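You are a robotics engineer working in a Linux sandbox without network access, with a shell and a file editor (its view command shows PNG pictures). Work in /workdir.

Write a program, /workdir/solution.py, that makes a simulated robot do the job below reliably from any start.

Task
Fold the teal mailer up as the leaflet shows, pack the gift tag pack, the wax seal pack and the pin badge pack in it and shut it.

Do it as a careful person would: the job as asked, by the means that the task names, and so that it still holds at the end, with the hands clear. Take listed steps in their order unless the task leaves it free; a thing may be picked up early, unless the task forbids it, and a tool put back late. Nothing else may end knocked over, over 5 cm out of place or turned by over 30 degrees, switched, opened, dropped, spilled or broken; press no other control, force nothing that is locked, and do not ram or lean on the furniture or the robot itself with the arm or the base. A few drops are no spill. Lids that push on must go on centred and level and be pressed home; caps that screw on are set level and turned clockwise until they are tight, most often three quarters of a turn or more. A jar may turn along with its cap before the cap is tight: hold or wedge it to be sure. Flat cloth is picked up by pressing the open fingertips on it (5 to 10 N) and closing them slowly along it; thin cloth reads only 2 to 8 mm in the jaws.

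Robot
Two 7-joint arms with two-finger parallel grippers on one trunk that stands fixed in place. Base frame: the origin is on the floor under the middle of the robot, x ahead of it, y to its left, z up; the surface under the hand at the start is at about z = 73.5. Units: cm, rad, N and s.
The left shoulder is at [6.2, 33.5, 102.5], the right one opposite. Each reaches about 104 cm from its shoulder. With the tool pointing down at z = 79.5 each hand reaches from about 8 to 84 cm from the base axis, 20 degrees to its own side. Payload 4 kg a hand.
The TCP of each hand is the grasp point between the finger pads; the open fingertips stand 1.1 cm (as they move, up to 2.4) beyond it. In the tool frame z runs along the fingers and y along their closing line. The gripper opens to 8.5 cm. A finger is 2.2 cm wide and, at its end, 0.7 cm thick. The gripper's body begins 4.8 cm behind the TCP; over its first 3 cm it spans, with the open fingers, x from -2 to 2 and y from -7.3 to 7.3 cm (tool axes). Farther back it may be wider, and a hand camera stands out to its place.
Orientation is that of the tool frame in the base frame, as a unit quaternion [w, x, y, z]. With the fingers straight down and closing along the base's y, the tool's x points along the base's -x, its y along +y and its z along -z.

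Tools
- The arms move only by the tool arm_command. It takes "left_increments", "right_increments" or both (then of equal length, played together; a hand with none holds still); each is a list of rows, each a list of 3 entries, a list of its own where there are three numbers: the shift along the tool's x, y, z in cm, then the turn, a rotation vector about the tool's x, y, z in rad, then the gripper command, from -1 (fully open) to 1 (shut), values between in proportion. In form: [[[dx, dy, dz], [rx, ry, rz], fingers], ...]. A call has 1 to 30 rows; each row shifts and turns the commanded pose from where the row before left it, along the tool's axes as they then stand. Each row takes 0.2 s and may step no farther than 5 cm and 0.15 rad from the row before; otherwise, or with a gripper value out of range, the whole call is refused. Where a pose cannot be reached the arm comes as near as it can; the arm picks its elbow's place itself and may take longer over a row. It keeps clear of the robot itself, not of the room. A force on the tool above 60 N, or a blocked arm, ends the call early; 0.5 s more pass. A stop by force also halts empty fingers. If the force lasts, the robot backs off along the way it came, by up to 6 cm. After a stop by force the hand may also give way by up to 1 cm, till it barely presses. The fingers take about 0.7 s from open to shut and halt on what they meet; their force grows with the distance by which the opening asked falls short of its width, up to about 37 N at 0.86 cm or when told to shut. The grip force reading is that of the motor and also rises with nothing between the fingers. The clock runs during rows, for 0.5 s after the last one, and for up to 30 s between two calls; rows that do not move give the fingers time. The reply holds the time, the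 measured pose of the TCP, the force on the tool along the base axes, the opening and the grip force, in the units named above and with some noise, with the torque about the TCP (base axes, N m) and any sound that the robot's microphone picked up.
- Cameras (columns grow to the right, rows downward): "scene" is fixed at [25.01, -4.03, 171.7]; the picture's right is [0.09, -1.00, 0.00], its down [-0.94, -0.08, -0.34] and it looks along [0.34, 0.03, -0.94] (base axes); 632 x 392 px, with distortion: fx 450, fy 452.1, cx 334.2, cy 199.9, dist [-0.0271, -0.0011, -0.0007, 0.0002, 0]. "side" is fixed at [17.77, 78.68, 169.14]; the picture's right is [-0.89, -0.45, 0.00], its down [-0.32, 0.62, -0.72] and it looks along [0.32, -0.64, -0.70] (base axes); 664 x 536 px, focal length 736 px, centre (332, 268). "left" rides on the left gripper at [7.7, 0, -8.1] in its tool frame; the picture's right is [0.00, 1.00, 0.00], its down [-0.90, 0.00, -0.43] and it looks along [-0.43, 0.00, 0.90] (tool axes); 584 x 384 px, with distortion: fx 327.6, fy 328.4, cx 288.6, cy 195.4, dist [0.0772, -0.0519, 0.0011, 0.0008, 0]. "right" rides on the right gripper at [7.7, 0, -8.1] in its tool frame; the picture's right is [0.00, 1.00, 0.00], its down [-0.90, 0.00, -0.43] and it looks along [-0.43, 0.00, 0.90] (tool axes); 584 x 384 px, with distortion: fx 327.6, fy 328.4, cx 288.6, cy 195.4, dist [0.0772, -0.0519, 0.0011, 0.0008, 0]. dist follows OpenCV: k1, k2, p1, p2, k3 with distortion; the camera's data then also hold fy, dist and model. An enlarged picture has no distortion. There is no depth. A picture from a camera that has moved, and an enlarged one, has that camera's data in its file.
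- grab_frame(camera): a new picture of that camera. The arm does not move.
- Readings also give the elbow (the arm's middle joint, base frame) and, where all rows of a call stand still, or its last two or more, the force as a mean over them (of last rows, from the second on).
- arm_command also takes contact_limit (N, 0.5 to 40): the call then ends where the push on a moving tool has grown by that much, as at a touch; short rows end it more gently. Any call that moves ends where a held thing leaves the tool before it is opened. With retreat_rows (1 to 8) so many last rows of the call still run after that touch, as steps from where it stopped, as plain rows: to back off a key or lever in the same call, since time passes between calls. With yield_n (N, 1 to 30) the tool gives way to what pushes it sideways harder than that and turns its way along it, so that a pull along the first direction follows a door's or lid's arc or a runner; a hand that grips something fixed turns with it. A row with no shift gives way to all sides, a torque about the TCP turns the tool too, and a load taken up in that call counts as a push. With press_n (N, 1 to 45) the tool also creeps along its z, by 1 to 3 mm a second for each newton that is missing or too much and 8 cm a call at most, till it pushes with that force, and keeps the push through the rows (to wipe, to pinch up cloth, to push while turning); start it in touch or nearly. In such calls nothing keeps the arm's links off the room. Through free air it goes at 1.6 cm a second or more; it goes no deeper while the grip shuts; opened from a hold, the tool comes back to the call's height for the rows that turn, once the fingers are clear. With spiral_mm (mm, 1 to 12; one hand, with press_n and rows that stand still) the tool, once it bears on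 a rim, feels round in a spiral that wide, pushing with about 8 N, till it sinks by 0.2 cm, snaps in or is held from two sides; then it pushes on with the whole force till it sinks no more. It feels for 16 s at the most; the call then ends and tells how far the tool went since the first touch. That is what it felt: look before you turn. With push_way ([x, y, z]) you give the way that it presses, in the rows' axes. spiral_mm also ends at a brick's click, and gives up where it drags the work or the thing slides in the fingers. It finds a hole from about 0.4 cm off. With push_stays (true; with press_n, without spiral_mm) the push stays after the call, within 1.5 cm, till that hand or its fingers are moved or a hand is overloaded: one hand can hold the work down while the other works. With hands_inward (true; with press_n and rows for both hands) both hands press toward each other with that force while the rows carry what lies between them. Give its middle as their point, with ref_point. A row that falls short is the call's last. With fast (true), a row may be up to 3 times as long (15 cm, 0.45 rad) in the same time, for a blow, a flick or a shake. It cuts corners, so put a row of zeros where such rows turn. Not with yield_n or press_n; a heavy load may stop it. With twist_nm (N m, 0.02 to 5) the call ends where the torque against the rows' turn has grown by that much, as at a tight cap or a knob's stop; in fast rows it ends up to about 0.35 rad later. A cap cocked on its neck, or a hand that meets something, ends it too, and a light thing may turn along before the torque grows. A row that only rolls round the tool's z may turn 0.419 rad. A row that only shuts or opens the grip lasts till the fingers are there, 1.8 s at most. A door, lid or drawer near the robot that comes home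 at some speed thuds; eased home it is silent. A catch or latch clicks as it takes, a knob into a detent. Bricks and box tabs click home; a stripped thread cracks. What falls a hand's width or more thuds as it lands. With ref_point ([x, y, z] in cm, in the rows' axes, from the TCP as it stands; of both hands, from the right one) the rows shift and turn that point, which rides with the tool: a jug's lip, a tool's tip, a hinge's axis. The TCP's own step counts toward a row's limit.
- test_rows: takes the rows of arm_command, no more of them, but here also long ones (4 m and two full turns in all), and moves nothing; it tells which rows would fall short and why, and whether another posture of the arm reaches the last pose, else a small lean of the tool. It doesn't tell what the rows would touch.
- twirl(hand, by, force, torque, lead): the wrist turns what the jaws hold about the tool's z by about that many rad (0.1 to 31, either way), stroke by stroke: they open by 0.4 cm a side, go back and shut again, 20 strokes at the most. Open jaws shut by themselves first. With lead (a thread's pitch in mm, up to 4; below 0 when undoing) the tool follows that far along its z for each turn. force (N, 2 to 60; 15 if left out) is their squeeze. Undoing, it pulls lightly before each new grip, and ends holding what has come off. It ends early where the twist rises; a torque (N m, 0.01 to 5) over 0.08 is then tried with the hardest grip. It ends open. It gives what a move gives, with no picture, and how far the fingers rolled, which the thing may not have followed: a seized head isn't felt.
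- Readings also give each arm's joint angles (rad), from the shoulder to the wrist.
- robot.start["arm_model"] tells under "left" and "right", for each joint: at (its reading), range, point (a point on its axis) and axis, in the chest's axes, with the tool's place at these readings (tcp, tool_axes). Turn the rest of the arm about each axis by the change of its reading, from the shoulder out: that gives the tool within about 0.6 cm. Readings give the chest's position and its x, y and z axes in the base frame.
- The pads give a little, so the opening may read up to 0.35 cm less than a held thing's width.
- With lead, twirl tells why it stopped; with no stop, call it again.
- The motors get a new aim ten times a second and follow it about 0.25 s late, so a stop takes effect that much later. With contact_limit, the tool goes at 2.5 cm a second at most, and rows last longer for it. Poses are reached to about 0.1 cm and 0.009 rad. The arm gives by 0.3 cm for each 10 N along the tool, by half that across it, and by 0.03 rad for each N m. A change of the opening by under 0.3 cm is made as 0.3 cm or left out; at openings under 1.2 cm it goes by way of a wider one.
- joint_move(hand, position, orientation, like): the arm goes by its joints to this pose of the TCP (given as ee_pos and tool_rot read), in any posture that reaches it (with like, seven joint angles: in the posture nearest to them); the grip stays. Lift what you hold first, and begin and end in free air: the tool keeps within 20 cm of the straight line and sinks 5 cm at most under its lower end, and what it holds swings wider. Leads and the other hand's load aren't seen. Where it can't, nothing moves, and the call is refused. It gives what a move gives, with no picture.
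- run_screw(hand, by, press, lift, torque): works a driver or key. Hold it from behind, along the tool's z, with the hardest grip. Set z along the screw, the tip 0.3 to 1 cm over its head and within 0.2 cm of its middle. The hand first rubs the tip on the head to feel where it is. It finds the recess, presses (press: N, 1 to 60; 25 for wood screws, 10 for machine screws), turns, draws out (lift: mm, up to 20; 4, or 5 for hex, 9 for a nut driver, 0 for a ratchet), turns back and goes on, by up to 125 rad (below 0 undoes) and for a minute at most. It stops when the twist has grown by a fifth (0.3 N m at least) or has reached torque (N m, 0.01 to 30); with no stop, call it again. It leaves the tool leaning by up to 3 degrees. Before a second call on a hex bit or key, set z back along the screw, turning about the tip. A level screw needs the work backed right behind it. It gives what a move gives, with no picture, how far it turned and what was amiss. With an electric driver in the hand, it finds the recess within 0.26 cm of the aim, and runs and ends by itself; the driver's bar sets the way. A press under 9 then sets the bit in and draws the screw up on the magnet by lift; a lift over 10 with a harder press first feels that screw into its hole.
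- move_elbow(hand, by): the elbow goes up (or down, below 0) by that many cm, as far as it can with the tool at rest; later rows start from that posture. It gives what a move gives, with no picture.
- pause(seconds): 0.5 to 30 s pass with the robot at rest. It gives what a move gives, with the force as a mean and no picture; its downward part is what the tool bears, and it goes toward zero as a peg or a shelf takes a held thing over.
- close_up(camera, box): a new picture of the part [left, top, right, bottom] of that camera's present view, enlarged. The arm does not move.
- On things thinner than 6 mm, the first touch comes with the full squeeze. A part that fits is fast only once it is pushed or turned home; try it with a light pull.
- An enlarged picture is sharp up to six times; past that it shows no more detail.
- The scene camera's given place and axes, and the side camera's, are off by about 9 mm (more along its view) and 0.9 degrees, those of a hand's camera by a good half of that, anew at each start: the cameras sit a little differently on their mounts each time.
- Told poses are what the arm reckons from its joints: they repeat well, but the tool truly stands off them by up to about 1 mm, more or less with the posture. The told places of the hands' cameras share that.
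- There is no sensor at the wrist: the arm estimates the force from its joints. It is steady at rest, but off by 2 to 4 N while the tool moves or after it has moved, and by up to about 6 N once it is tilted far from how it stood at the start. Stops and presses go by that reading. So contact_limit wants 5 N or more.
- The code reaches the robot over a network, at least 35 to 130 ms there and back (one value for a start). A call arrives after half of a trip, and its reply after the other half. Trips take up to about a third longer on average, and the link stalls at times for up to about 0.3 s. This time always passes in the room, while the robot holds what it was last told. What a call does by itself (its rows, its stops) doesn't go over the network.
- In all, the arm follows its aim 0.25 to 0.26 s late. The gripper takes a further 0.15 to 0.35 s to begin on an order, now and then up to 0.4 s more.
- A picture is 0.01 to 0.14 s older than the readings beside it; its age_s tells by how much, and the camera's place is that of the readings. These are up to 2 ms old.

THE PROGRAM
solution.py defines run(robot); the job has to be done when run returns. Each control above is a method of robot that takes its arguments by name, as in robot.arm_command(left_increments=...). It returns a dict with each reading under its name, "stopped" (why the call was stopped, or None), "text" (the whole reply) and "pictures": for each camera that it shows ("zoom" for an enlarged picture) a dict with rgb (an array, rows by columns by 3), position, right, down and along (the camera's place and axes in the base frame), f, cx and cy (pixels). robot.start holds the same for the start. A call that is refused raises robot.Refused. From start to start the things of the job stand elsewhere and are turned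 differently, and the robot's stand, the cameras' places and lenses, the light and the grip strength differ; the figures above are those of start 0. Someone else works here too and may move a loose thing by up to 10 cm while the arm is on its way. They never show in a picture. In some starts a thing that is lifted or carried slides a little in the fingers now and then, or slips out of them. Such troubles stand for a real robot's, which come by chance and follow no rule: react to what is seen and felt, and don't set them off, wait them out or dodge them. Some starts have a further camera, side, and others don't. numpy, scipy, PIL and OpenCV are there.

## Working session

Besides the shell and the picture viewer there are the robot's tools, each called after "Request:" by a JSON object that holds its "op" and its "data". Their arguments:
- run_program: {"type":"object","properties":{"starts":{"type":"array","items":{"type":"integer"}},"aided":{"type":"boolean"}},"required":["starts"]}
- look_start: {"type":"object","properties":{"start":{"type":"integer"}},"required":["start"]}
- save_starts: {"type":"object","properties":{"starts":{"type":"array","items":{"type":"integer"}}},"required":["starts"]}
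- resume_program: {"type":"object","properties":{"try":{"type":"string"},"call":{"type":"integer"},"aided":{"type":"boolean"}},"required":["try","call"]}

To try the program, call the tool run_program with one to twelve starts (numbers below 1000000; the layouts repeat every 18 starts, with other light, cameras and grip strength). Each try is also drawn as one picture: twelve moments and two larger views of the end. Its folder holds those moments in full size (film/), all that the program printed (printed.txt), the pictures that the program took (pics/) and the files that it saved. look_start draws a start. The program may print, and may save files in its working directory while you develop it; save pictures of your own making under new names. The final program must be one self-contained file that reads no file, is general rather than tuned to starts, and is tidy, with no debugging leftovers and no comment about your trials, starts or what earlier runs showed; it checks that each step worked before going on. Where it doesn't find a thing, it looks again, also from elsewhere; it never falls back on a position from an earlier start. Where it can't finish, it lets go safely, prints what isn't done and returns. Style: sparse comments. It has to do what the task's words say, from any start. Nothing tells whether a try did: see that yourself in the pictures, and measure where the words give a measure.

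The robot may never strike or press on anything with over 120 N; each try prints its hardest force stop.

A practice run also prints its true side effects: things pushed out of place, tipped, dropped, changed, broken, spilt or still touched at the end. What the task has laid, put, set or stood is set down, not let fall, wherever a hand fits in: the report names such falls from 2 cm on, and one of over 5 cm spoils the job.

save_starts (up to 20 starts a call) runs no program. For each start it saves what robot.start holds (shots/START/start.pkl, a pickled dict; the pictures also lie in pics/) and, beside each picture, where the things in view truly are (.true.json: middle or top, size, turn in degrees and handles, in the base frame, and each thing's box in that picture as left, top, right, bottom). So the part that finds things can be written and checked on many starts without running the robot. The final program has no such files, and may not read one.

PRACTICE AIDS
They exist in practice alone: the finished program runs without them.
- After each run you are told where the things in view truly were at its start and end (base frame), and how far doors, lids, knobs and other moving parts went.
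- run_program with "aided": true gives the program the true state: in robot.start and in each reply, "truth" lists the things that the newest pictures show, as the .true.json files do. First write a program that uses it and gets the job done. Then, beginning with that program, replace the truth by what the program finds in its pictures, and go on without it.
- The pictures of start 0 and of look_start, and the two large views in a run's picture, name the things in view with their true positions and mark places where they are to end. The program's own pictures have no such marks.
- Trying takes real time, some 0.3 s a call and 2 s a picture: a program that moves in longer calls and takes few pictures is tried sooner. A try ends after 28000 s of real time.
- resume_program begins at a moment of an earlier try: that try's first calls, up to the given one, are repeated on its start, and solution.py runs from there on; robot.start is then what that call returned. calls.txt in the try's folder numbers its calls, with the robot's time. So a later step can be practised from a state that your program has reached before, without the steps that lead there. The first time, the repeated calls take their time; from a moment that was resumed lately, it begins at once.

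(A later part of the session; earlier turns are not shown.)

View /workdir/v/s57.png

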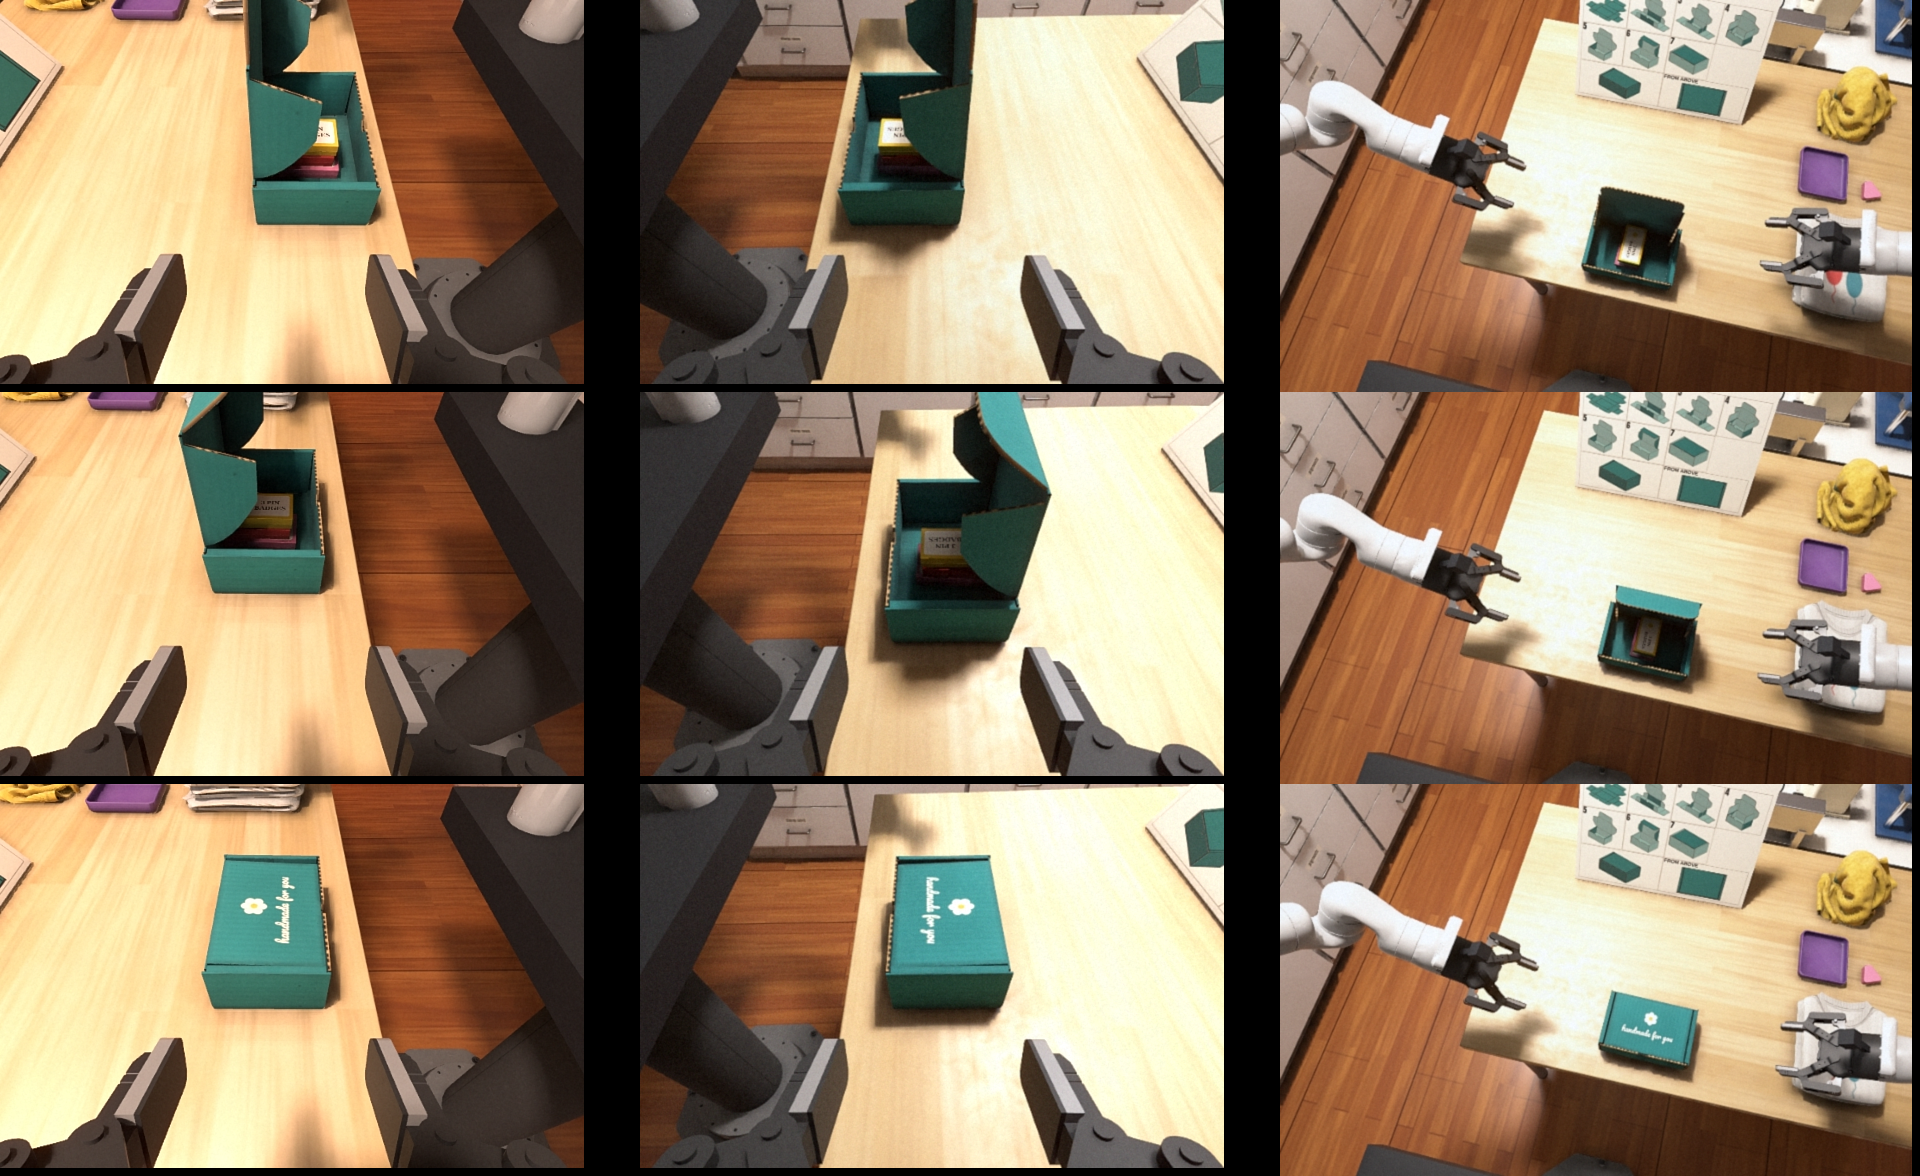

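```bash
cd /workdir; cat dev/moves.py; cat dev/core.py
```

```text
LID, LID_LENGTH = A([6.2, 0, 6.46]), 11.29
TABS, FLOOR = 2, 0.3


def flank(s, deg):
    """Tool reaching in from the side, camera on top."""
    return lean(s * deg, 0, [0, -s, 1])


def lookout(B, s):
    return B([-1, s * 23, 19], flank(s, 62), 7)


def on_wall(k, angle, h, y, out=0.0):
    """The point `h` up the front or back wall and `out` off its outer face."""
    return A([k * (HALF_X + h * cos(angle) + out * sin(angle)), y, 0.15 + h * sin(angle) - out * cos(angle)])


def press(H, s, force, way=-EZ, rows=3, stay=True):
    H.go({s: [H.here(s)] * rows}, press_n=force, push_stays=stay, push_way=(H.cmd[s][1].T @ unit(way)).tolist())


def crease(H, s, way):
    press(H, s, 45, way, 15, False)
    press(H, s, 5, way, 7, False)


def rise(H, *hands):
    H.go({s: [H.here(s, [0, 0, 4])] for s in hands}, 4)


def pinched(H, s, what):
    require(0.1 < H.width(s) < 1.5, f'no hold of the {what}')


def drag(H, B, C):
    """Slides the mailer from B to C under the fingertips of both hands."""
    def spot(F, s, z):
        return F([-0.5, s * 14, z], lean())

    push = dict(press_n=12, push_way=[0, 0, 1])
    H.go({s: [spot(B, s, 12), spot(B, s, 3)] for s in HAND}, 4)
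    H.go({s: [spot(B, s, 0.5)] for s in HAND}, 1.3)
    H.go({s: [H.here(s)] * 4 for s in HAND}, **push)
    frames = [between(B, C, f) for f in (0.25, 0.5, 0.75, 1, 1, 1)]
    height = {s: H.tip(s)[2] - TABLE for s in HAND}
    H.go({s: [spot(F, s, height[s]) for F in frames] for s in HAND}, 1.2, **push)
    rise(H, *HAND)
    H.go({s: [C([3, s * 17, 19], lean(), 7)] for s in HAND}, 4)


def hold_side(H, B, s):
    """Pins the mailer down by an outer side wall that still lies flat."""
    M = flank(s, 40)
    H.go({s: [B([1.6, s * 18, 11], M, 5.5), B([2, s * 14.6, 3], M, 5.5), B([2, s * 14.2, 1], M, 5.5)]})
    press(H, s, 35)


def hold_down(H, B, s, tilt):
    """Pins a side flap down clear of the back wall's sweep; the base may stand up by `tilt` about the back crease."""
    M = flank(s, 40)
    arc = [B([HALF_X + 3.75 - 9.05 * cos(a), s * 17.6, 9.05 * sin(a) + 1], M, 7.5) for a in np.linspace(tilt + 12, 0, 4)]
    H.go({s: [B([1.6, s * 17.6, 11], M, 7.5)] + arc})
    press(H, s, 35)


def ramp(B, y, edge, up):
    """Pose of a shut hand that carries a card's edge `up` above its fingertips."""
    M = lean(0, 25)
    return B(A([edge[0], y, edge[2]]) + M @ A([1.1, 0, up]), M)


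def under_front(B, y):
    """The way down past the overhanging front edge."""
    return [ramp(B, y, [-14.7, 0, 3], 3), ramp(B, y, [-13.2, 0, -1.2], 3)]


def lift_base(H, B):
    """Starts the back crease: holds the back wall down and swings the base up by its overhanging front."""
    M = flank(LEFT, 55)
    H.go({LEFT: [B([8, 12, 18], lean(20, 0, [-0.5, -1, 0])), B([11, 6.5, 10], M)], RIGHT: [ramp(B, -3, [-13, 0, 15], 3)]}, 4.5)
    H.go({LEFT: [B([11, 6.5, 3], M), B([11, 6.5, 1.2], M)]}, 4)
    press(H, LEFT, 25)
    arc = [ramp(B, 1, [HALF_X - (18.5 - b * b / 7000) * cos(b), 0, 18.3 * sin(b)], 3) for b in range(0, 89, 8)]
    H.go({RIGHT: under_front(B, 0) + arc})
    H.go({RIGHT: arc[-2:3:-2] + [ramp(B, -2, [-14, 0, 12], 3), ramp(B, -6, [-12.5, 0, 20], 3)]}, 4)
    rise(H, LEFT)
    H.go({LEFT: [B([12, 14, 8], M), B([15, 21, 7], flank(LEFT, 66))],
          RIGHT: [B([-6, -16, 18], lean(-20, 0, [-0.3, 1, 0]), 3), B([1.6, -17.6, 11], flank(RIGHT, 40), 7.5)]}, 4.5)


def back_wall(H, B):
    """Reaches under the half-raised back wall and folds it far over, so that it springs back to upright."""
    def at(angle, h, y, out, tilt, yaw):
        return B(on_wall(BACK, angle, h, y, out), turn(EZ, -yaw) @ flank(LEFT, tilt))

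    under = [at(28, 11, 19, 2.8, 66, 0), at(28, 11, 11.5, 2.8, 66, 0), at(42, 10, 10.5, 2, 68, 8), at(55, 8.2, 8.8, 1.5, 70, 14)]
    over = [at(70, 6.2, 7.6, 1.2, 69, 23), at(85, 5.6, 7.3, 1, 66, 30), at(100, 5.4, 7, 1, 60, 31), at(116, 5.5, 6.3, 1, 50, 24),
            at(130, 5.6, 5.4, 1.1, 41, 12), at(142, 5.7, 4.8, 1.1, 34, 0)]
    H.go({LEFT: [B([15, 21, 7], flank(LEFT, 66))] + under + over})
    crease(H, LEFT, B.M @ [-0.2, 0, -1])
    H.go({LEFT: over[::-1] + [at(62, 6, 9, 2.5, 58, 14), at(62, 6.5, 19, 3, 58, 0)]})
    H.go({LEFT: [lookout(B, LEFT)]}, 4.5)


def front_wall(H, B):
    """Lifts the overhanging front wall and folds it far over."""
    def at(angle, h, up):
        return ramp(B, -5.5, on_wall(FRONT, angle, h, 0, 0.15), up)

    over = [at(a, h, 0) for a, h in ((75, 4.2), (90, 4.4), (105, 4.6), (122, 4.9), (138, 5.2))]
    H.go({LEFT: [B([-10, 10, 14], lean(15, 15, [-0.8, -1, 0])), ramp(B, -5.5, [-15, 0, 7], 3)] + under_front(B, -5.5)}, 4)
    H.go({LEFT: [at(a, 6.7, 3) for a in (0, 15, 30, 45, 60)] + over})
    crease(H, LEFT, B.M @ [0.15, 0, -1])
    H.go({LEFT: over[::-1] + [ramp(B, -5.5, [-11, 0, 5], 0), ramp(B, -4, [-12, 0, 10], 0)]})
    H.go({LEFT: [B([-11, 10, 14], lean(15, 10, [-1, -1, 0])), lookout(B, LEFT)]}, 4.5)


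def flap_poses(B, s, k, hinge, M):
    """Poses for folding a flap that is hinged upright at `hinge` toward the box's middle.

    The working fingertip stands `u` inside the flap's wall and `v` beyond the hinge;
    the other finger keeps `gap` outside the wall."""
    across = M[:, 1] * np.sign(M[0, 1]) * k

    def at(u, v, gap=None):
        tip = A(hinge) + [-k * u, s * (v + 1.1 * abs(M[1, 0])), 0]
        width = 1.3 if gap is None else (u + 0.15 + gap) * abs(across[0]) + max(-v, 0) * abs(across[1])
        return B(tip + across * width / 2, M, width)

    fold = [at(3.3 * sin(a) - 0.3, 3.3 * cos(a), 2) for a in (15, 40, 65, 90, 112)] + [at(2.6, -2.6, 1.5), at(1.9, -3.5, 0.5)]
    return at, fold, at(0.65, -3.5, 0.1)


def ear(H, B, s, k):
    """Folds the ear flat against its wall, from where it springs back to square."""
    if k == BACK:
        M = turn(EZ, s * 16) @ flank(s, 66)
        at, fold, closed = flap_poses(B, s, k, [6.2, s * EAR_Y, 3], M)
        near, start = B([6, s * 21, 10], flank(s, 55), 3), [at(-7, 7), at(-7, 1), at(-5.5, 1.2), at(-2.4, 2.8)]
    else:
        M = flank(s, 25)
        at, fold, closed = flap_poses(B, s, k, [-6.15, s * EAR_Y, 2.4], M)
        near, start = B([-7, s * 18, 11], flank(s, 35), 3), [at(-4.6, -4), at(-4.4, -1.5), at(-3.9, 0.8), at(-2.4, 2.6)]
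    H.go({s: [near, (start[0][0] + 6 * EZ, M, 1.3)]}, 4.5)
    H.go({s: start + fold + [closed] * 3})
    H.go({s: [at(2.8, -3.5, 1.5)] * 2 + [at(4, -1, 2), at(4.4, 2.5, 2), B([0, s * 18, 11], flank(s, 45), 7)]})


def front_grip(B, s, width=0.0, back=0.0):
    M = flank(s, 30)
    return B(A([-HALF_X, s * 3.8, 3]) - M[:, 2] * back, M, width)


def hold_front(H, B, s):
    H.go({s: [B([-3, s * 13, 14], flank(s, 28), 5), front_grip(B, s, 5, 7)]}, 4)
    H.go({s: [front_grip(B, s, 5)] + [front_grip(B, s)] * 3})
    pinched(H, s, 'front wall')


def free_front(H, B, s):
    H.go({s: [front_grip(B, s, 3)] * 3 + [front_grip(B, s, 3, 7), lookout(B, s)]}, 4)


def swung(D, s, edge):
    """The place at which the corner of a side flap sticks out over the table's edge."""
    return Frame([edge + 4.7, *D.o[1:]], s * 11)


def curl_side(H, B, D, s, edge):
    """Swings the side flap out over the table's edge, picks it up there and bends it over. Ends with the box at D."""
    C, M = swung(D, s, edge), flank(s, 42)

    def at(F, x, y, z):
        N = turn(EZ, -F.yaw) @ M
        return F(A([x, s * y, z]) - N[:, 0] * 1.1, N)

    out = [between(B, C, f) for f in (0.5, 1)]
    H.go({s: [at(F, -4.5, 27.5, 7) for F in out], -s: [front_grip(F, -s) for F in out]}, 2.5)
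    H.go({s: [at(C, -4.5, 24, 0.5), at(C, -4.5, 21.4, -2.3), at(C, -4.5, 20.8, -2.2)]})
    way = [(between(D, C, f), x, HALF_Y + r * cos(a), r * sin(a)) for f, x, a, r in (
        (1, -4.5, 5, 11.5), (1, -4.3, 20, 11.2), (0.7, -3.8, 35, 10.9), (0.3, -3, 50, 10.7), (0, -2.2, 65, 10.5),
        (0, -1.4, 80, 10.3), (0, -0.7, 95, 10.1))]
    H.go({s: [at(*w) for w in way] + [at(D, 0, 5.8, 8.8), at(D, 0, 4.9, 7.8)], -s: [front_grip(w[0], -s) for w in way]})
    H.go({s: [at(D, 0, 6.5, 10), at(D, 0, 11, 12), D([0, s * 23, 13], M, 3), lookout(D, s)]}, 3.5)


def straddle_side(B, s, y, z, tilt, width):
    """Pose that straddles a side wall, given by the fingertip inside the box."""
    M = lean(s * tilt, 12)
    return B(A([0, s * y, z]) + M[:, 1] * s * width / 2, M, width)


def roll_side(H, B, s):
    """Raises the outer wall and rolls the inner wall over the ears."""
    def tips(inner, outer):
        d = A(inner) - outer
        return straddle_side(B, s, *inner, np.degrees(np.arctan2(d[1], -d[0])), np.hypot(*d))

    H.go({s: [B([0, s * 24, 11], lean(s * 35, 0, [-1, -s * 0.8, 0]), 3), straddle_side(B, s, 19, 8.2, 44, 8.4)]}, 4)
    H.go({s: [straddle_side(B, s, *w, 8.4) for w in ((14.5, 8.2, 44), (11.5, 8.6, 38), (9.4, 8.2, 30))]})
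    for w in (((8, 7.8), (12.7, 4.6)), ((6.4, 7.6), (10.9, 4.5)), ((5.2, 7.2), (9.65, 4.2)), ((5.1, 5.8), (9.55, 3.6))):
        H.go({s: [tips(*w)] * 2}, 1.5)


def lock_side(H, B, s):
    """Pushes the inner wall out, squeezes it and eases it down till its tabs have clicked into the slots."""
    for w in ((5.5, 4, 8, 4.1), (6.1, 2.3, -3, 3.7), (7, 2.25, -8, 3.05), (7.8, 2.3, -8, 2.25), (8.3, 2.35, -8, 1.7)):
        H.go({s: [straddle_side(B, s, *w)] * 2})
    squeeze, high, low = (9.1, 2.4, -3, 0), (8.6, 2.5, -8, 1.26), (8.6, 1.2, -8, 1.26)
    for w in (high, *(squeeze, high, low, high, low) * 2):
        if H.clicks < TABS:
            H.go({s: [straddle_side(B, s, *w)] * 3}, 0.6)
    H.go({s: [straddle_side(B, s, 6.6, 2, 0, 5)] * 3 + [straddle_side(B, s, 6, 9, 0, 8)]})
    H.go({s: [B([-2, s * 18, 15], lean(s * 25, 5, [-1, -s, 0]), 7), lookout(B, s)]}, 4.5)


def lid_grip(B, s, wall, lid, width=0.0, back=0.0, down=0.0):
    """Pose that takes the lid across its wing, with the back wall and the lid at these angles to the table."""
    M = turn(EY, 90 - lid) @ flank(s, 60)
    return B(on_wall(BACK, wall, 6.3, s * 6) + [7.3 * cos(lid), 0, 7.3 * sin(lid) - down] - M[:, 2] * back, M, width)


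def hold_lid(H, B, s, now, then):
    """Takes the lid, bears down on it and sets the back wall and the lid to new angles."""
    H.go({s: [lid_grip(B, s, *now, 7, 12)]}, 4)
    H.go({s: [lid_grip(B, s, *now, 7)] + [lid_grip(B, s, *now)] * 3})
    pinched(H, s, 'lid')
    H.go({s: [lid_grip(B, s, *now, down=0.7)] * 2 + [lid_grip(B, s, *then, down=0.7)] * 2})


def free_lid(H, B, s, lid):
    H.go({s: [lid_grip(B, s, 88, lid, down=0.2)] + [lid_grip(B, s, 88, lid, 4.5)] * 3 + [lid_grip(B, s, 88, lid, 4.5, 12), lookout(B, s)]})


def tuck(H, B, s):
    M = flank(s, 60)

    def at(angle, out):
        return B(LID + [out * cos(angle) - 3.8 * sin(angle), s * 4, LID_LENGTH + 3.8 * cos(angle) + out * sin(angle)], M)

    H.go({s: [B([5, s * 19, 21], M), B([11, s * 13, 21], M), at(0, 4)]}, 4)
    H.go({s: [at(a, 1) for a in (0, 25, 50, 75, 100, 100)]})
    H.go({s: [at(75, 1.2), at(50, 2), B([5, s * 12, 24], M), B([3, s * 21, 21], M, 7)]})


def wing(H, B, s):
    """Folds the wing flat onto the lid and squeezes both. Returns the way out."""
    at, fold, closed = flap_poses(B, s, BACK, LID + [0, s * WING_Y, 5.6], flank(s, 60))
    H.go({s: [at(-1, 11), at(-5, 9), at(-5, 3), at(-2.4, 3.2)]}, 4)
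    H.go({s: fold + [(*closed[:2], 0)] * 3})
    return [at(2.6, -3.5, 0.3)] * 2 + [at(3.8, -1.5, 0.3), at(4.2, 1, 0.3), at(4.2, 3, 1.5), at(4.2, 9, 2), lookout(B, s)]


def backstop(H, B, s):
    M = lean(s * 38, -20)
    H.go({s: [B([9, s * 20, 13], lean(s * 45, -10, [-1, -s, 0])), B([12, s * 13, 9], M), B([11, s * 5, 5.5], M), B([7.9, s * 5, 5.2], M)]}, 4)


def shut(H, B, s, opened):
    """Takes the lid's front corner between two fingers, steers the tuck flap in and presses the lid home."""
    def corner(lid):
        return A([6.9, -s * 4, 6.43]) + LID_LENGTH * A([-cos(lid), 0, sin(lid)])

    def by_rear(tip, forward, width):
        return B(tip - A([cos(forward), 0, sin(forward)]) * width / 2, lean(0, forward, -s * EY), width)

    def straddle(lid, fold, r, forward, slack=0.0):
        a = lid - fold
        front = A([-r * cos(a) + 0.15 * sin(a), 0, r * sin(a) + 0.15 * cos(a)])
        gap = min(8.4, (0.15 - front @ [sin(lid), 0, cos(lid)]) / sin(lid + forward) + slack)
        return by_rear(corner(lid) + front + A([cos(forward), 0, sin(forward)]) * gap, forward, gap)

    def on_lid(lid, forward):
        return by_rear(corner(lid) + [3.2 * cos(lid), 0, 0.15 - 3.2 * sin(lid)], forward, 4.6)

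    steering = ((opened, 52, 4.2, 0, 5), (82, 70, 4.2, 0, 4), (69, 86, 4.2, 5, 2.5), (56, 100, 4, 14, 1),
                (44, 111, 3.7, 22, 0.2), (33, 116, 3.4, 25), (23, 113, 3.1, 25))
    p, M, width = straddle(opened, 48, 4.2, 0, 5) if opened > 25 else on_lid(25, 10)
    H.go({s: [(p + B.M @ [0, s * 18, 5], B.M @ flank(s, 25), 8.4), (p + 3 * EZ, M, width)]}, 4)
    for lid, *rest in steering if opened > 25 else ():
        H.go({s: [straddle(min(lid, opened), *rest)] * 2}, 2)
    H.go({s: [on_lid(19, 10), on_lid(13, -6), on_lid(4, -10)]}, 1.5)
    press(H, s, 10, rows=6, stay=False)
    rise(H, s)
    H.go({s: [H.here(s, [0, s * 3, 8]), lookout(B, s)], -s: [H.here(-s, [2, -s * 3, 3]), B([8, -s * 20, 14], lean(-s * 45, -5, [-1, s, 0]), 3), lookout(B, -s)]})


def rake(H, s, F, depth, by, tilt):
    """Reaches over a pack, which ends `depth` beyond F, and pulls it in along F's x."""
    def at(x, z):
        return F([depth + x, 0, z], lean(0, tilt), 3)

    H.go({s: [at(-depth, 7), at(2.5, 3)]}, 4)
    require(not H.go({s: [at(2.5, 0.6)]}, 0.5, contact_limit=8), 'no room behind the pack')
    H.go({s: [at(1.1 - by, 0.6)]}, 1.5)
    H.go({s: [at(2 - by, 0.6), at(2 - by, 5), F([-by, 0, 12], lean(), 6)]}, 4)


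def holds_pack(H, s):
    return 3.8 < H.width(s) < 5.6 and H.grip(s) > 4


def over(F, x, y, z, name):
    """Pose of a hand that holds the pack, light enough not to crush it."""
    return F([x, y, z + 0.4], lean(), PACKS[name][1] - 0.4)


def pick(H, s, P, name):
    wide = PACKS[name][1] + 1.8
    H.go({s: [P([0, 0, 2.8], lean(), wide)]})
    H.go({s: [P([0, 0, 0.4], lean(), wide)]}, 0.5, contact_limit=7)
    require(H.tip(s)[2] < P.o[2] + 0.9, 'no room beside the pack')
    H.go({s: [over(P, 0, 0, 0, name)] * 4})
    require(holds_pack(H, s), 'no hold of the pack')


def lower(H, s, level):
    """Lowers the held pack, expected to land at `level`, till it touches. Returns the level reached."""
    for depth, speed in ((level + 1.2, 0.5), (0, 0.25)):
        if H.go({s: [H.here(s, (TABLE + depth - H.tip(s)[2]) * EZ)]}, speed, True, contact_limit=6):
            break
    return H.tip(s)[2] - TABLE - 0.4


def let_go(H, s):
    wide = H.width(s) + 1.6
    H.go({s: [H.here(s, width=wide)] * 3 + [H.here(s, (TABLE + 10 - H.tip(s)[2]) * EZ, wide)]}, 4)


def stow(H, B, s, name, level):
    """Lifts the held pack over the side wall and sets it on what is packed. Returns its level, or None if it would stick out."""
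    way = [over(B, -2, s * 25, 2.4, name), over(B, -2, s * 16, 7.6, name), over(B, -1.5, s * 2, 7.6, name), over(B, 0.6, 0, 7.6, name)]
    require(holds_pack(H, s), f'the {name} slipped out')
    H.go({s: way}, 4, True)
    level = lower(H, s, level)
    if level + PACK_HEIGHT > LID[2] - 0.5:
        H.go({s: way[::-1]}, 3, True)
        return None
    let_go(H, s)
    return max(level, FLOOR)


def nudge(H, B, s, level, y):
    """Slips a finger down inside the side wall and pushes the pack that lies at `level` in, till it ends at `y`."""
    above = B([-2, s * 18, 15], lean(s * 25, 5, [-1, -s, 0]), 3)
    H.go({s: [above, straddle_side(B, s, 8.3, 8.5, 0, 3), straddle_side(B, s, 8.3, level + 2.4, 0, 3)]}, 4)
    H.go({s: [straddle_side(B, s, 8.3, level + 0.8, 0, 3)]}, 0.5, contact_limit=6)
    wide = min(8.4, 16.2 - 1.7 * y)
    H.go({s: [straddle_side(B, s, y + 0.7, H.tip(s)[2] - TABLE, 0, wide)] * 2}, 0.8)
    H.go({s: [straddle_side(B, s, y + 1.2, 9, 0, wide), above, lookout(B, s)]}, 4)


def retreat(H, B, s):
    """Sets down or lets go whatever the hand holds and draws it back."""
    if holds_pack(H, s):
        lower(H, s, 0)
    p, M = H.pose(s)
    wide = min(H.width(s) + 2, 8.5)
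    H.go({s: [(p, M, wide)] * 3 + [(p - 7 * M[:, 2], M, wide), (p - 8 * M[:, 2] + 4 * EZ, M, wide)]})
    H.go({s: [lookout(B, s)]}, 4)
"""Folds the teal mailer, packs the three packs in it and shuts it. Lengths are in cm, angles in degrees."""
import re

import numpy as np
import cv2
from scipy.spatial.transform import Rotation

A = np.array
LEFT, RIGHT = 1, -1
HAND = {LEFT: 'left', RIGHT: 'right'}
EX, EY, EZ = np.eye(3)


def sin(deg):
    return np.sin(np.radians(deg))


def cos(deg):
    return np.cos(np.radians(deg))


def unit(v):
    return A(v, float) / np.linalg.norm(v)


def turn(axis, deg):
    return Rotation.from_rotvec(np.radians(deg) * A(axis, float)).as_matrix()


def rotvec(M):
    return Rotation.from_matrix(M).as_rotvec()


def aim(back, camera):
    """Tool frame with the wrist toward `back` and the hand camera toward `camera`."""
    z = -unit(back)
    x = unit(camera - z * (z @ camera))
    return np.c_[x, np.cross(z, x), z]


def lean(side=0, forward=0, camera=-EX):
    """Tool pointing down, its wrist leaning to +y by `side` and to -x by `forward` degrees."""
    return aim([-sin(forward), sin(side) * cos(forward), cos(side) * cos(forward)], A(camera, float))


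def tip_length(width):
    """How far the fingertips stand beyond the TCP."""
    return np.sqrt(5.75 ** 2 - (width / 2 - 0.55) ** 2) - 3.3


class Frame:
    """A place and heading on the table; hand poses are given in it by the fingertips' middle."""

    def __init__(self, origin, yaw=0.0):
        self.o, self.yaw, self.M = A(origin, float), yaw, turn(EZ, yaw)

    def point(self, p):
        return self.o + A(p, float) @ self.M.T

    def local(self, p):
        return (A(p, float) - self.o) @ self.M

    def __call__(self, tip, M, width=0.0):
        M = self.M @ M
        return self.point(tip) - M[:, 2] * tip_length(width), M, width


def between(B, C, f):
    return Frame(B.o + f * (C.o - B.o), B.yaw + f * (C.yaw - B.yaw))


class Trouble(Exception):
    """A move or a look that went wrong."""


def require(good, complaint):
    if not good:
        raise Trouble(complaint)


class Hands:
    """Moves both hands through lists of (position, frame, opening)."""

    def __init__(self, robot):
        self.robot, self.last = robot, robot.start
        self.clicks = 0
        self.loaded = set()  # hands whose commanded pose lies deeper than the measured one
        self.cmd = {s: (*self.pose(s), min(self.width(s), 8.5)) for s in HAND}

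    def pose(self, s):
        w, x, y, z = self.last[HAND[s] + '_tool_rot']
        return A(self.last[HAND[s] + '_ee_pos'], float), Rotation.from_quat([x, y, z, w]).as_matrix()

    def width(self, s):
        return self.last[HAND[s] + '_width']

    def grip(self, s):
        return self.last[HAND[s] + '_gripper_force']

    def tip(self, s):
        p, M = self.pose(s)
        return p + M[:, 2] * tip_length(self.width(s))

    def here(self, s, shift=(0, 0, 0), width=None):
        p, M, w = self.cmd[s]
        return p + shift, M, w if width is None else width

    def note(self, reply):
        self.last = reply
        self.clicks += str(reply.get('heard')).count('click')

    def steps(self, paths, speed):
        """Cuts the paths into rows; the hands pass their n-th waypoints together."""
        rows, at = {s: [] for s in paths}, {s: self.cmd[s] for s in paths}
        for i in range(max(map(len, paths.values()))):
            to = {s: path[min(i, len(path) - 1)] for s, path in paths.items()}
            spin = {s: rotvec(at[s][1].T @ to[s][1]) for s in paths}
            n = max(max(np.linalg.norm(to[s][0] - at[s][0]) / speed, np.linalg.norm(spin[s]) / 0.14,
                        abs(to[s][2] - at[s][2]) / 2.2) for s in paths)
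            n = max(1, int(np.ceil(n - 1e-3)))
            for s in paths:
                (p, M, w), (q, _, v) = at[s], to[s]
                rows[s] += [(p + (q - p) * f, M @ Rotation.from_rotvec(spin[s] * f).as_matrix(), w + (v - w) * f)
                            for f in np.arange(1, n + 1) / n]
            at = to
        return rows

    def go(self, paths, speed=3.0, carrying=False, **options):
        """Runs the paths. Returns True if a touch that was asked for ended them."""
        rows = self.steps(paths, speed)
        while True:
            call = {}
            for s in rows:
                call[HAND[s] + '_increments'] = out = []
                for q, N, w in rows[s][:30]:
                    p, M, _ = self.cmd[s]
                    out.append([(M.T @ (q - p)).tolist(), rotvec(M.T @ N).tolist(), float(np.clip(1 - w / 4.25, -1, 1))])
                    self.cmd[s] = q, N, w
            self.note(self.robot.arm_command(**call, **options))
            why = self.last['stopped']
            row = re.search(r'stopped in row (\d+)', self.last['text'])
            done = min(int(row.group(1)), len(out)) if why and row else len(out)
            for s in rows:
                free = np.linalg.norm(self.last[HAND[s] + '_force']) < 8
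                astray = np.linalg.norm(self.pose(s)[0] - self.cmd[s][0]) > 0.7
                if why or 'press_n' in options or free and (astray or s in self.loaded):
                    self.cmd[s] = (*self.pose(s), rows[s][done - 1][2])
                    (self.loaded.add if 'press_n' in options and not why else self.loaded.discard)(s)
            if why and 'as was asked' in why + self.last['text']:
                return True
            if why and (carrying or 'left the tool' not in why + self.last['text']):
                raise Trouble(why)
            if not why and done == len(rows[s]):
                return False
            rows = self.steps({s: rows[s][done:] or rows[s][-1:] for s in rows}, 4.9)

    def travel(self, s, pose, like):
        x, y, z, w = Rotation.from_matrix(pose[1]).as_quat()
        self.note(self.robot.joint_move(hand=HAND[s], position=pose[0].tolist(), orientation=[w, x, y, z], like=like))
        self.cmd[s] = (*self.pose(s), self.cmd[s][2])
```

```bash
cd /workdir; grep -nE "^#?(26[3-9]|27[0-9]|28[0-9]|29[0-9]|30[0-3])\b" runs/031_start57/calls_full.txt | cut -c1-260 | head -50; head -c 600 runs/031_start57/calls_full.txt
```

```text
217:#264 flaps.hold_lid t=443.1  |l [56.  16.5 93.9] F[ 0  0 -2] w7.12 g0.0
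218:#265 flaps.hold_lid t=446.8  |l [56.   6.6 88.4] F[ 0 -1 -4] w0.29 g14.9
219:#266 flaps.hold_lid t=448.2  |l [55.8  6.6 88.2] F[2 1 4] w0.33 g15.1
220:#267 flaps.tuck t=450.9  |r [59.8 -7.6 96.2] F[0 1 0] w0.0 g15.9
221:#268 flaps.tuck t=452.8  |l [55.3  6.5 87.7] F[-6  0 -4] w1.16 g19.6 |r [52.2 -7.7 93.1] F[ 7  1 10] w0.0 g16.0
222:#269 flaps.tuck t=456.0  |r [ 52.6 -23.9  95.2] F[0 2 0] w7.09 g0.0
223:#270 flaps.wing t=459.0  |r [ 58.8 -15.6  86.7] F[0 1 1] w1.33 g0.1
224:#271 flaps.wing t=461.8  |r [55.5 -8.9 86.7] F[-2 -1  1] w0.75 g19.9
225:#272 flaps.free_lid t=466.9  |l [48.6 23.  93.1] F[ 1  0 -3] w7.05 g0.0
226:#273 flaps.wing t=469.1  |l [58.8 12.6 86.7] F[-1  0 -2] w1.33 g0.0
227:#274 flaps.wing t=472.0  |l [55.6  6.  86.7] F[ 0  3 -2] w0.72 g19.2
228:#275 _run_code.flaps t=475.8  |l [48.8 23.  93.2] F[ 0  0 -2] w6.88 g0.1 |r [ 48.6 -25.9  93.1] F[ 0  0 -2] w7.09 g0.1
231:#280 withdraw.retreat t=482.2  |l [ 48.9  30.2 100.8] F[ 0 -1 -4] w8.52 g0.1
232:#281 withdraw.retreat t=483.7  |l [53.5 22.8 93.1] F[ 0  0 -3] w6.99 g0.1
233:#282 withdraw.retreat t=486.1  |r [ 48.6 -33.1 100.8] F[2 1 0] w8.52 g0.0
234:#283 withdraw.retreat t=487.5  |r [ 52.7 -26.2  93.2] F[1 2 0] w7.05 g0.1
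236:#288 flaps.hold_lid t=493.0  |l [55.7 16.  93.9] F[ 1 -1 -2] w6.99 g0.1
237:#289 flaps.hold_lid t=496.1  |l [55.8  6.4 88.4] F[ 0 -2 -3] w0.48 g17.4
238:#290 flaps.hold_lid t=497.6  |l [56.3  6.4 88.4] F[0 2 9] w0.48 g17.1
239:#291 flaps.tuck t=500.4  |l [56.3  6.4 88.4] F[ 0  2 10] w0.48 g17.5 |r [60.3 -8.  96.2] F[0 2 0] w0.0 g15.8
240:#292 flaps.tuck t=502.3  |l [56.2  6.3 88.3] F[-2  1  8] w0.52 g17.4 |r [52.3 -8.  93. ] F[2 2 6] w0.0 g15.6
241:#293 flaps.tuck t=505.6  |l [56.3  6.3 88.3] F[0 1 8] w0.48 g17.6 |r [ 53.  -24.2  95.3] F[1 2 0] w6.99 g0.1
242:#294 flaps.wing t=508.0  |l [56.3  6.3 88.3] F[0 1 9] w0.48 g17.0 |r [ 59.2 -15.9  86.7] F[0 1 1] w1.27 g0.1
243:#295 flaps.wing t=510.8  |l [56.3  6.3 88.3] F[1 1 8] w0.48 g17.4 |r [56.  -9.1 86.7] F[-1  3  0] w0.96 g19.5
244:#296 flaps.free_lid t=516.2  |l [49.5 22.6 93.2] F[ 1  1 -4] w7.09 g0.0
245:#297 flaps.wing t=518.6  |l [59.5 12.2 86.7] F[ 0 -1 -2] w1.33 g0.0
246:#298 flaps.wing t=521.5  |l [56.3  5.6 86.6] F[ 2  4 -3] w0.56 g17.9
247:#299 _run_code.flaps t=525.3  |l [49.5 22.6 93.2] F[ 0 -1 -3] w6.99 g0.1 |r [ 49.  -26.2  93.1] F[0 1 1] w6.99 g0.0
## == survey  #0 t=0
#1 survey.travel t=1.5  |l [ 48.   26.  102.6] F[ 1  1 -1] w8.52 g0.1
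#2 survey.travel t=3.5  |r [ 48.  -26.  102.7] F[0 0 0] w8.52 g0.1
## find #6 t=5 [55.2 -1.2 -1.2] 0.92 err[nan nan nan]
#7 _run_code.survey t=9.2  |l [56.9 23.2 93.2] F[ 0 -2 -3] w6.96 g0.1 |r [ 57.  -25.7  93.1] F[0 2 1] w6.99 g0.1
## find #11 t=10 [54.9 -1.  -1.2] 0.96 err[nan nan nan] [ 0.3 -0.1 -0.4  0.2  0.5 -0.4] [-0.1 -0.3 -0.8 -0.3 -0.  -0. ] [ 0.7  0.  -1.2  0.   0.  -0.7]
##   spot #11 survey gif [45.8 23.3] 98 
##   spot #11 survey wax [ 45.1 -24. ] 82 
##   spot #11 survey pin [ 75.2 -23.2] 
```

```bash
cd /workdir; for d in runs/025_* runs/031_*; do echo "$d"; grep -E "flaps\.(hold_lid|tuck)" $d/calls_full.txt | sed -n '3p;5p' | cut -c1-150; grep -A1 "== flaps" $d/log.txt | tail -1 | cut -c1-100; done
```

```text
runs/025_start36
#264 flaps.hold_lid t=430.2  |l [55.2  1.6 88.4] F[-2  2  9] w0.31 g20.2
#266 flaps.tuck t=435.3  |l [54.9  1.4 88.4] F[-5  2  9] w0.43 g22.0 |r [ 51.6 -12.6  93.3] F[ 3 -1  6] w0.0 g16.7
look #277 t=458 [49.4 -6.6  0.3] 0.00 tf=49 llw=95 rlw=100 err[nan nan nan] 
runs/025_start38
#311 flaps.hold_lid t=478.2  |l [55.6 -0.5 88.4] F[0 1 9] w0.33 g23.0
#313 flaps.tuck t=482.6  |l [55.2 -0.7 88.4] F[-5 -1 10] w0.41 g23.4 |r [ 51.8 -14.6  93.2] F[4 2 9] w0.0 g22.1
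look #324 t=503 [49.6 -8.7 -0.7] 0.00 tf=49 llw=100 rlw=105 err[nan nan nan] 
runs/025_start40
#239 flaps.hold_lid t=395.8  |l [58.1 16.  88.4] F[ 4 -1  6] w0.33 g31.9
#241 flaps.tuck t=400.2  |l [57.9 15.8 88.4] F[ 0 -1  8] w0.33 g31.5 |r [54.4  1.8 93.2] F[-1 -4  6] w0.0 g28.5
look #252 t=422 [52.3  7.7  0.1] 0.00 tf=49 llw=95 rlw=105 err[nan nan nan] 
runs/025_start44
#251 flaps.hold_lid t=380.0  |l [52.5  5.9 88.5] F[ 2 -2 10] w0.31 g19.1
#253 flaps.tuck t=384.3  |l [52.2  5.8 88.4] F[-2 -1 10] w0.45 g20.2 |r [48.6 -8.2 93.2] F[ 3  2 10] w0.0 g19.2
look #264 t=406 [46.2 -1.9 -1.8] 0.00 tf=49 llw=100 rlw=105 err[nan nan nan] 
runs/025_start47
#252 flaps.hold_lid t=398.5  |l [55.4  7.3 88.4] F[ 2 -2  9] w0.31 g29.2
#254 flaps.tuck t=403.5  |l [55.1  7.2 88.4] F[-1 -4  8] w0.36 g28.7 |r [51.7 -7.  93.1] F[ 0 -2  7] w0.0 g28.0
look #265 t=426 [49.6 -1.  -0.4] 0.00 tf=49 llw=95 rlw=100 err[nan nan nan] 
runs/025_start49
#300 flaps.hold_lid t=438.0  |l [58.2  8.6 88.4] F[0 3 6] w0.33 g20.9
#302 flaps.tuck t=442.3  |l [57.7  8.4 88.3] F[-4  3  5] w0.47 g22.6 |r [54.5 -5.6 93.4] F[4 0 8] w0.0 g20.8
look #313 t=463 [52.   0.2  0. ] 0.00 tf=44 llw=95 rlw=100 err[nan nan nan] 
runs/025_start50
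#281 flaps.hold_lid t=429.9  |l [54.9 10.8 88.4] F[3 1 9] w0.32 g21.7
#283 flaps.tuck t=434.2  |l [54.6 10.6 88.3] F[-1  0  8] w0.39 g22.7 |r [51.2 -3.3 93.2] F[2 0 5] w0.0 g20.9
look #294 t=456 [49.3  2.3  1.6] 0.00 tf=49 llw=105 rlw=100 err[nan nan nan] 
runs/025_start51
#264 flaps.hold_lid t=418.1  |l [52.7 11.  88.3] F[-2 -2 11] w0.32 g27.7
#266 flaps.tuck t=423.2  |l [52.4 10.9 88.3] F[-3  0  9] w0.32 g27.7 |r [48.9 -3.2 93. ] F[1 1 8] w0.0 g26.5
look #277 t=446 [46.9  2.2  1.8] 0.00 tf=49 llw=96 rlw=105 err[nan nan nan] 
runs/025_start52
runs/025_start53
#259 flaps.hold_lid t=417.7  |l [58.6  6.  88.3] F[ 0 -1 12] w0.28 g38.4
#261 flaps.tuck t=422.0  |l [58.3  5.8 88.3] F[-5 -1 12] w0.32 g38.8 |r [54.7 -8.1 93. ] F[1 0 5] w0.0 g34.4
look #272 t=445 [52.5 -2.5  1.2] 0.00 tf=49 llw=100 rlw=100 err[nan nan nan] 
runs/031_start48
#264 flaps.hold_lid t=419.6  |l [58.1  7.8 88.3] F[ 5  1 10] w0.33 g20.0
#266 flaps.tuck t=424.8  |l [57.8  7.5 88.3] F[1 3 9] w0.48 g21.4 |r [54.5 -6.4 93.2] F[2 3 8] w0.0 g21.0
look #277 t=447 [52.6 -0.6 -1.2] 0.00 tf=49 llw=100 rlw=100 err[nan nan nan] 
runs/031_start54
#275 flaps.hold_lid t=431.0  |l [55.1  1.4 88.3] F[2 4 9] w0.32 g18.6
#277 flaps.tuck t=435.5  |l [54.7  1.2 88.3] F[-2  3  8] w0.51 g20.6 |r [ 51.4 -12.7  93.2] F[2 0 9] w0.0 g17.0
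look #288 t=458 [49.1 -6.8 -0.3] 0.00 tf=44 llw=100 rlw=105 err[nan nan nan] 
runs/031_start55
#305 flaps.hold_lid t=465.3  |l [58.5 10.5 88.4] F[ 3  0 10] w0.33 g20.0
#307 flaps.tuck t=469.9  |l [58.2 10.3 88.3] F[-2  1  8] w0.44 g22.1 |r [54.9 -3.7 93.3] F[ 3 -3 10] w0.0 g19.9
look #318 t=492 [52.1  2.2  0.9] 0.00 tf=44 llw=100 rlw=100 err[nan nan nan] 
runs/031_start56
#296 flaps.hold_lid t=466.9  |l [55.7 -1.1 88.5] F[ 4  3 12] w0.32 g35.1
#298 flaps.tuck t=471.3  |l [55.3 -1.2 88.4] F[ 1  1 13] w0.32 g34.7 |r [ 51.6 -14.9  93.1] F[2 0 6] w0.0 g29.0
look #309 t=494 [49.7 -8.8 -1.6] 0.00 tf=49 llw=100 rlw=105 err[nan nan nan] 
runs/031_start57
#266 flaps.hold_lid t=448.2  |l [55.8  6.6 88.2] F[2 1 4] w0.33 g15.1
#268 flaps.tuck t=452.8  |l [55.3  6.5 87.7] F[-6  0 -4] w1.16 g19.6 |r [52.2 -7.7 93.1] F[ 7  1 10] w0.0 g16.0
look #279 t=477 [50.  -1.8 -0.8] 0.00 tf=9 llw=95 rlw=100 err[nan nan nan] 
runs/031_start59
#270 flaps.hold_lid t=409.8  |l [55.   8.3 88.4] F[ 3  2 11] w0.26 g29.5
#272 flaps.tuck t=414.1  |l [54.8  8.2 88.4] F[ 0  2 10] w0.33 g29.7 |r [51.4 -5.8 93.1] F[4 3 5] w0.0 g28.5
look #283 t=436 [49.2 -0.2 -0.3] 0.00 tf=49 llw=100 rlw=105 err[nan nan nan] 
runs/031_start61
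#328 flaps.hold_lid t=488.1  |l [54.9  1.  88.4] F[ 3  0 10] w0.32 g24.0
#330 flaps.tuck t=492.4  |l [54.6  0.9 88.4] F[-1 -3  9] w0.36 g23.6 |r [ 51.  -13.1  93. ] F[4 2 9] w0.0 g23.5
look #341 t=513 [48.9 -7.2 -0.7] 0.00 tf=49 llw=100 rlw=100 err[nan nan nan] 
runs/031_start67
#287 flaps.hold_lid t=447.6  |l [58.2  8.5 88.4] F[ 4 -2  6] w0.33 g34.7
#289 flaps.tuck t=452.1  |r [54.5 -5.7 93.2] F[ 1 -1  4] w0.0 g29.0
look #300 t=474 [52.4  0.6 -1. ] 0.00 tf=49 llw=100 rlw=100 err[nan nan nan] 
runs/031_start68
#262 flaps.hold_lid t=396.8  |l [55.5 10.7 88.5] F[-4 -1 13] w0.28 g33.9
#264 flaps.tuck t=401.1  |l [55.2 10.5 88.4] F[-5 -3 14] w0.31 g34.5 |r [51.6 -3.5 93.1] F[ 5 -2  8] w0.0 g23.1
look #275 t=423 [49.6  2.4 -0.7] 0.00 tf=50 llw=95 rlw=100 err[nan nan nan] 
runs/031_start70
#280 flaps.hold_lid t=439.3  |l [58.3 11.5 88.4] F[ 3 -3  9] w0.28 g33.4
#282 flaps.tuck t=443.8  |l [58.1 11.3 88.4] F[ 0 -2  8] w0.32 g34.1 |r [54.6 -2.7 93.1] F[4 4 6] w0.0 g28.8
look #293 t=466 [52.5  3.5 -0.1] 0.00 tf=49 llw=100 rlw=105 err[nan nan nan] 
```

```bash
cd /workdir; for s in 54 55 61 70; do echo "=== $s"; grep -B7 -A7 "Trouble" runs/031_start$s/log.txt | cut -c1-170; done
```

```text
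=== 54
== side (1,) #165 t=269
look #175 t=286 [49.1 -6.7  0.3] 0.00 low=43 lwt=33 liw=4 err[nan nan nan] 
  #187 side.lock_side  stopped in row 3 (left hand): the held thing left the tool; the commanded pose is now the measured one / 
look #195 t=317 [48.9 -6.6  0.2] 0.00 low=91 lwt=90 liw=95 err[nan nan nan] 
== pack ('gift tag pack',) #195 t=317
  spot #198 approach gif [48.6 22.6] 0 
  #200 pack.pick  stopped in row 5 (left hand): the force on the tool changed by as much as was asked; the commanded pose now lies on the row's line, as far along as the 
Trouble: no room beside the pack
look #208 t=338 [48.8 -6.6 -0. ] 0.00  err[nan nan nan] 
  spot #212 hunt gif None 
  spot #212 hunt gif [50.  17.3] 176 
  spot #215 approach gif [50.1 17.2] 176 
look #223 t=352 [48.8 -6.4 -0.1] 0.00  err[nan nan nan] 
  #226 stow.lower  stopped in row 7 (left hand): the force on the tool changed by as much as was asked; the commanded pose now lies on the row's line, as far along as the
look #232 t=368 [48.8 -6.7 -0.1] 0.00  err[nan nan nan] 
=== 55
look #229 t=354 [52.2  2.2  0.2] 0.00  err[nan nan nan] 
  #232 stow.lower  stopped in row 6 (right hand): the force on the tool changed by as much as was asked; the commanded pose now lies on the row's line, as far along as th
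look #238 t=369 [52.3  2.4 -0.1] 0.00  err[nan nan nan] 
  spot #238 pack wax [53.2  2. ] 0 
== pack ('pin badge pack',) #238 t=369
  spot #241 approach pin [ 71. -25.] 168 
  #245 _run_code.pack  stopped in row 6 (right hand): the held thing left the tool; the commanded pose is now the measured one / 
Trouble: stopped in row 6 (right hand): the held thing left the tool; the commanded pose is now the measured one
look #253 t=392 [52.3  2.3 -0.2] 0.00  err[nan nan nan] 
  spot #257 hunt pin None 
  spot #257 hunt pin None 
  spot #257 hunt pin None 
  spot #257 hunt pin [ 71.  -24.7] 168 
  spot #260 approach pin [ 70.7 -24.7] 168 
Trouble: no hold of the pack
look #271 t=416 [52.4  2.4  0.1] 0.00  err[nan nan nan] 
  spot #275 hunt pin None 
  spot #275 hunt pin None 
  spot #275 hunt pin None 
  spot #275 hunt pin [ 79.  -25.9] 170 
  spot #278 approach pin [ 78.7 -26. ] 168 
  spot #285 approach pin [ 72.3 -25.7] 158 
=== 61
look #196 t=303 [48.5 -6.7 -1. ] 0.00 row=90 rwt=91 riw=96 err[nan nan nan] 
== side (1,) #196 t=303
look #206 t=319 [48.8 -7.2  0.1] 0.00 low=45 lwt=60 liw=-10 err[nan nan nan] 
look #228 t=350 [48.7 -7.1  0.1] 0.00 low=91 lwt=90 liw=95 err[nan nan nan] 
== pack ('gift tag pack',) #228 t=350
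  spot #231 approach gif [54.2 22. ] 0 
  #235 _run_code.pack  stopped in row 5 (left hand): the held thing left the tool; the commanded pose is now the measured one / 
Trouble: stopped in row 5 (left hand): the held thing left the tool; the commanded pose is now the measured one
look #243 t=373 [48.8 -7.1  0. ] 0.00  err[nan nan nan] 
  spot #247 hunt gif None 
  spot #247 hunt gif [54.  22.2] 0 
  spot #250 approach gif [54.1 22.1] 0 
look #258 t=388 [48.8 -6.9 -0.3] 0.00  err[nan nan nan] 
  #261 stow.lower  stopped in row 7 (left hand): the force on the tool changed by as much as was asked; the commanded pose now lies on the row's line, as far along as the
look #267 t=403 [48.7 -7.1  0.2] 0.00  err[nan nan nan] 
  spot #267 pack gif [49.3 -6.7] 0 
== pack ('wax seal pack',) #267 t=403
  spot #270 approach wax [ 69.7 -36.8] 0 
Trouble: no hold of the pack
look #281 t=424 [48.8 -7.1  0.1] 0.00  err[nan nan nan] 
  spot #285 hunt wax None 
  spot #285 hunt wax None 
  spot #285 hunt wax [ 74.3 -35.4] 0 
  spot #288 approach wax [ 74.5 -35.3] 4 
look #296 t=440 [48.8 -7.3  0.6] 0.00  err[nan nan nan] 
  #299 stow.lower  stopped in row 5 (right hand): the force on the tool changed by as much as was asked; the commanded pose now lies on the row's line, as far along as th
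=== 70
  spot #222 approach wax [ 58.1 -24.9] 0 
look #230 t=365 [52.3  3.3  0.4] 0.00  err[nan nan nan] 
  #233 stow.lower  stopped in row 7 (right hand): the force on the tool changed by as much as was asked; the commanded pose now lies on the row's line, as far along as th
look #239 t=380 [52.2  3.4  0.4] 0.00  err[nan nan nan] 
  spot #239 pack wax [53.   3.3] 0 
== pack ('pin badge pack',) #239 t=380
  spot #242 approach pin [ 67.  -24.5] 86 
Trouble: no hold of the pack
look #253 t=399 [52.2  3.4  0.3] 0.00  err[nan nan nan] 
  spot #257 hunt pin None 
  spot #257 hunt pin None 
  spot #257 hunt pin None 
  spot #257 hunt pin [ 69.1 -18.1] 88 
  spot #260 approach pin [ 69.4 -18.1] 90 
look #268 t=418 [52.3  3.3  0.6] 0.00  err[nan nan nan] 
```

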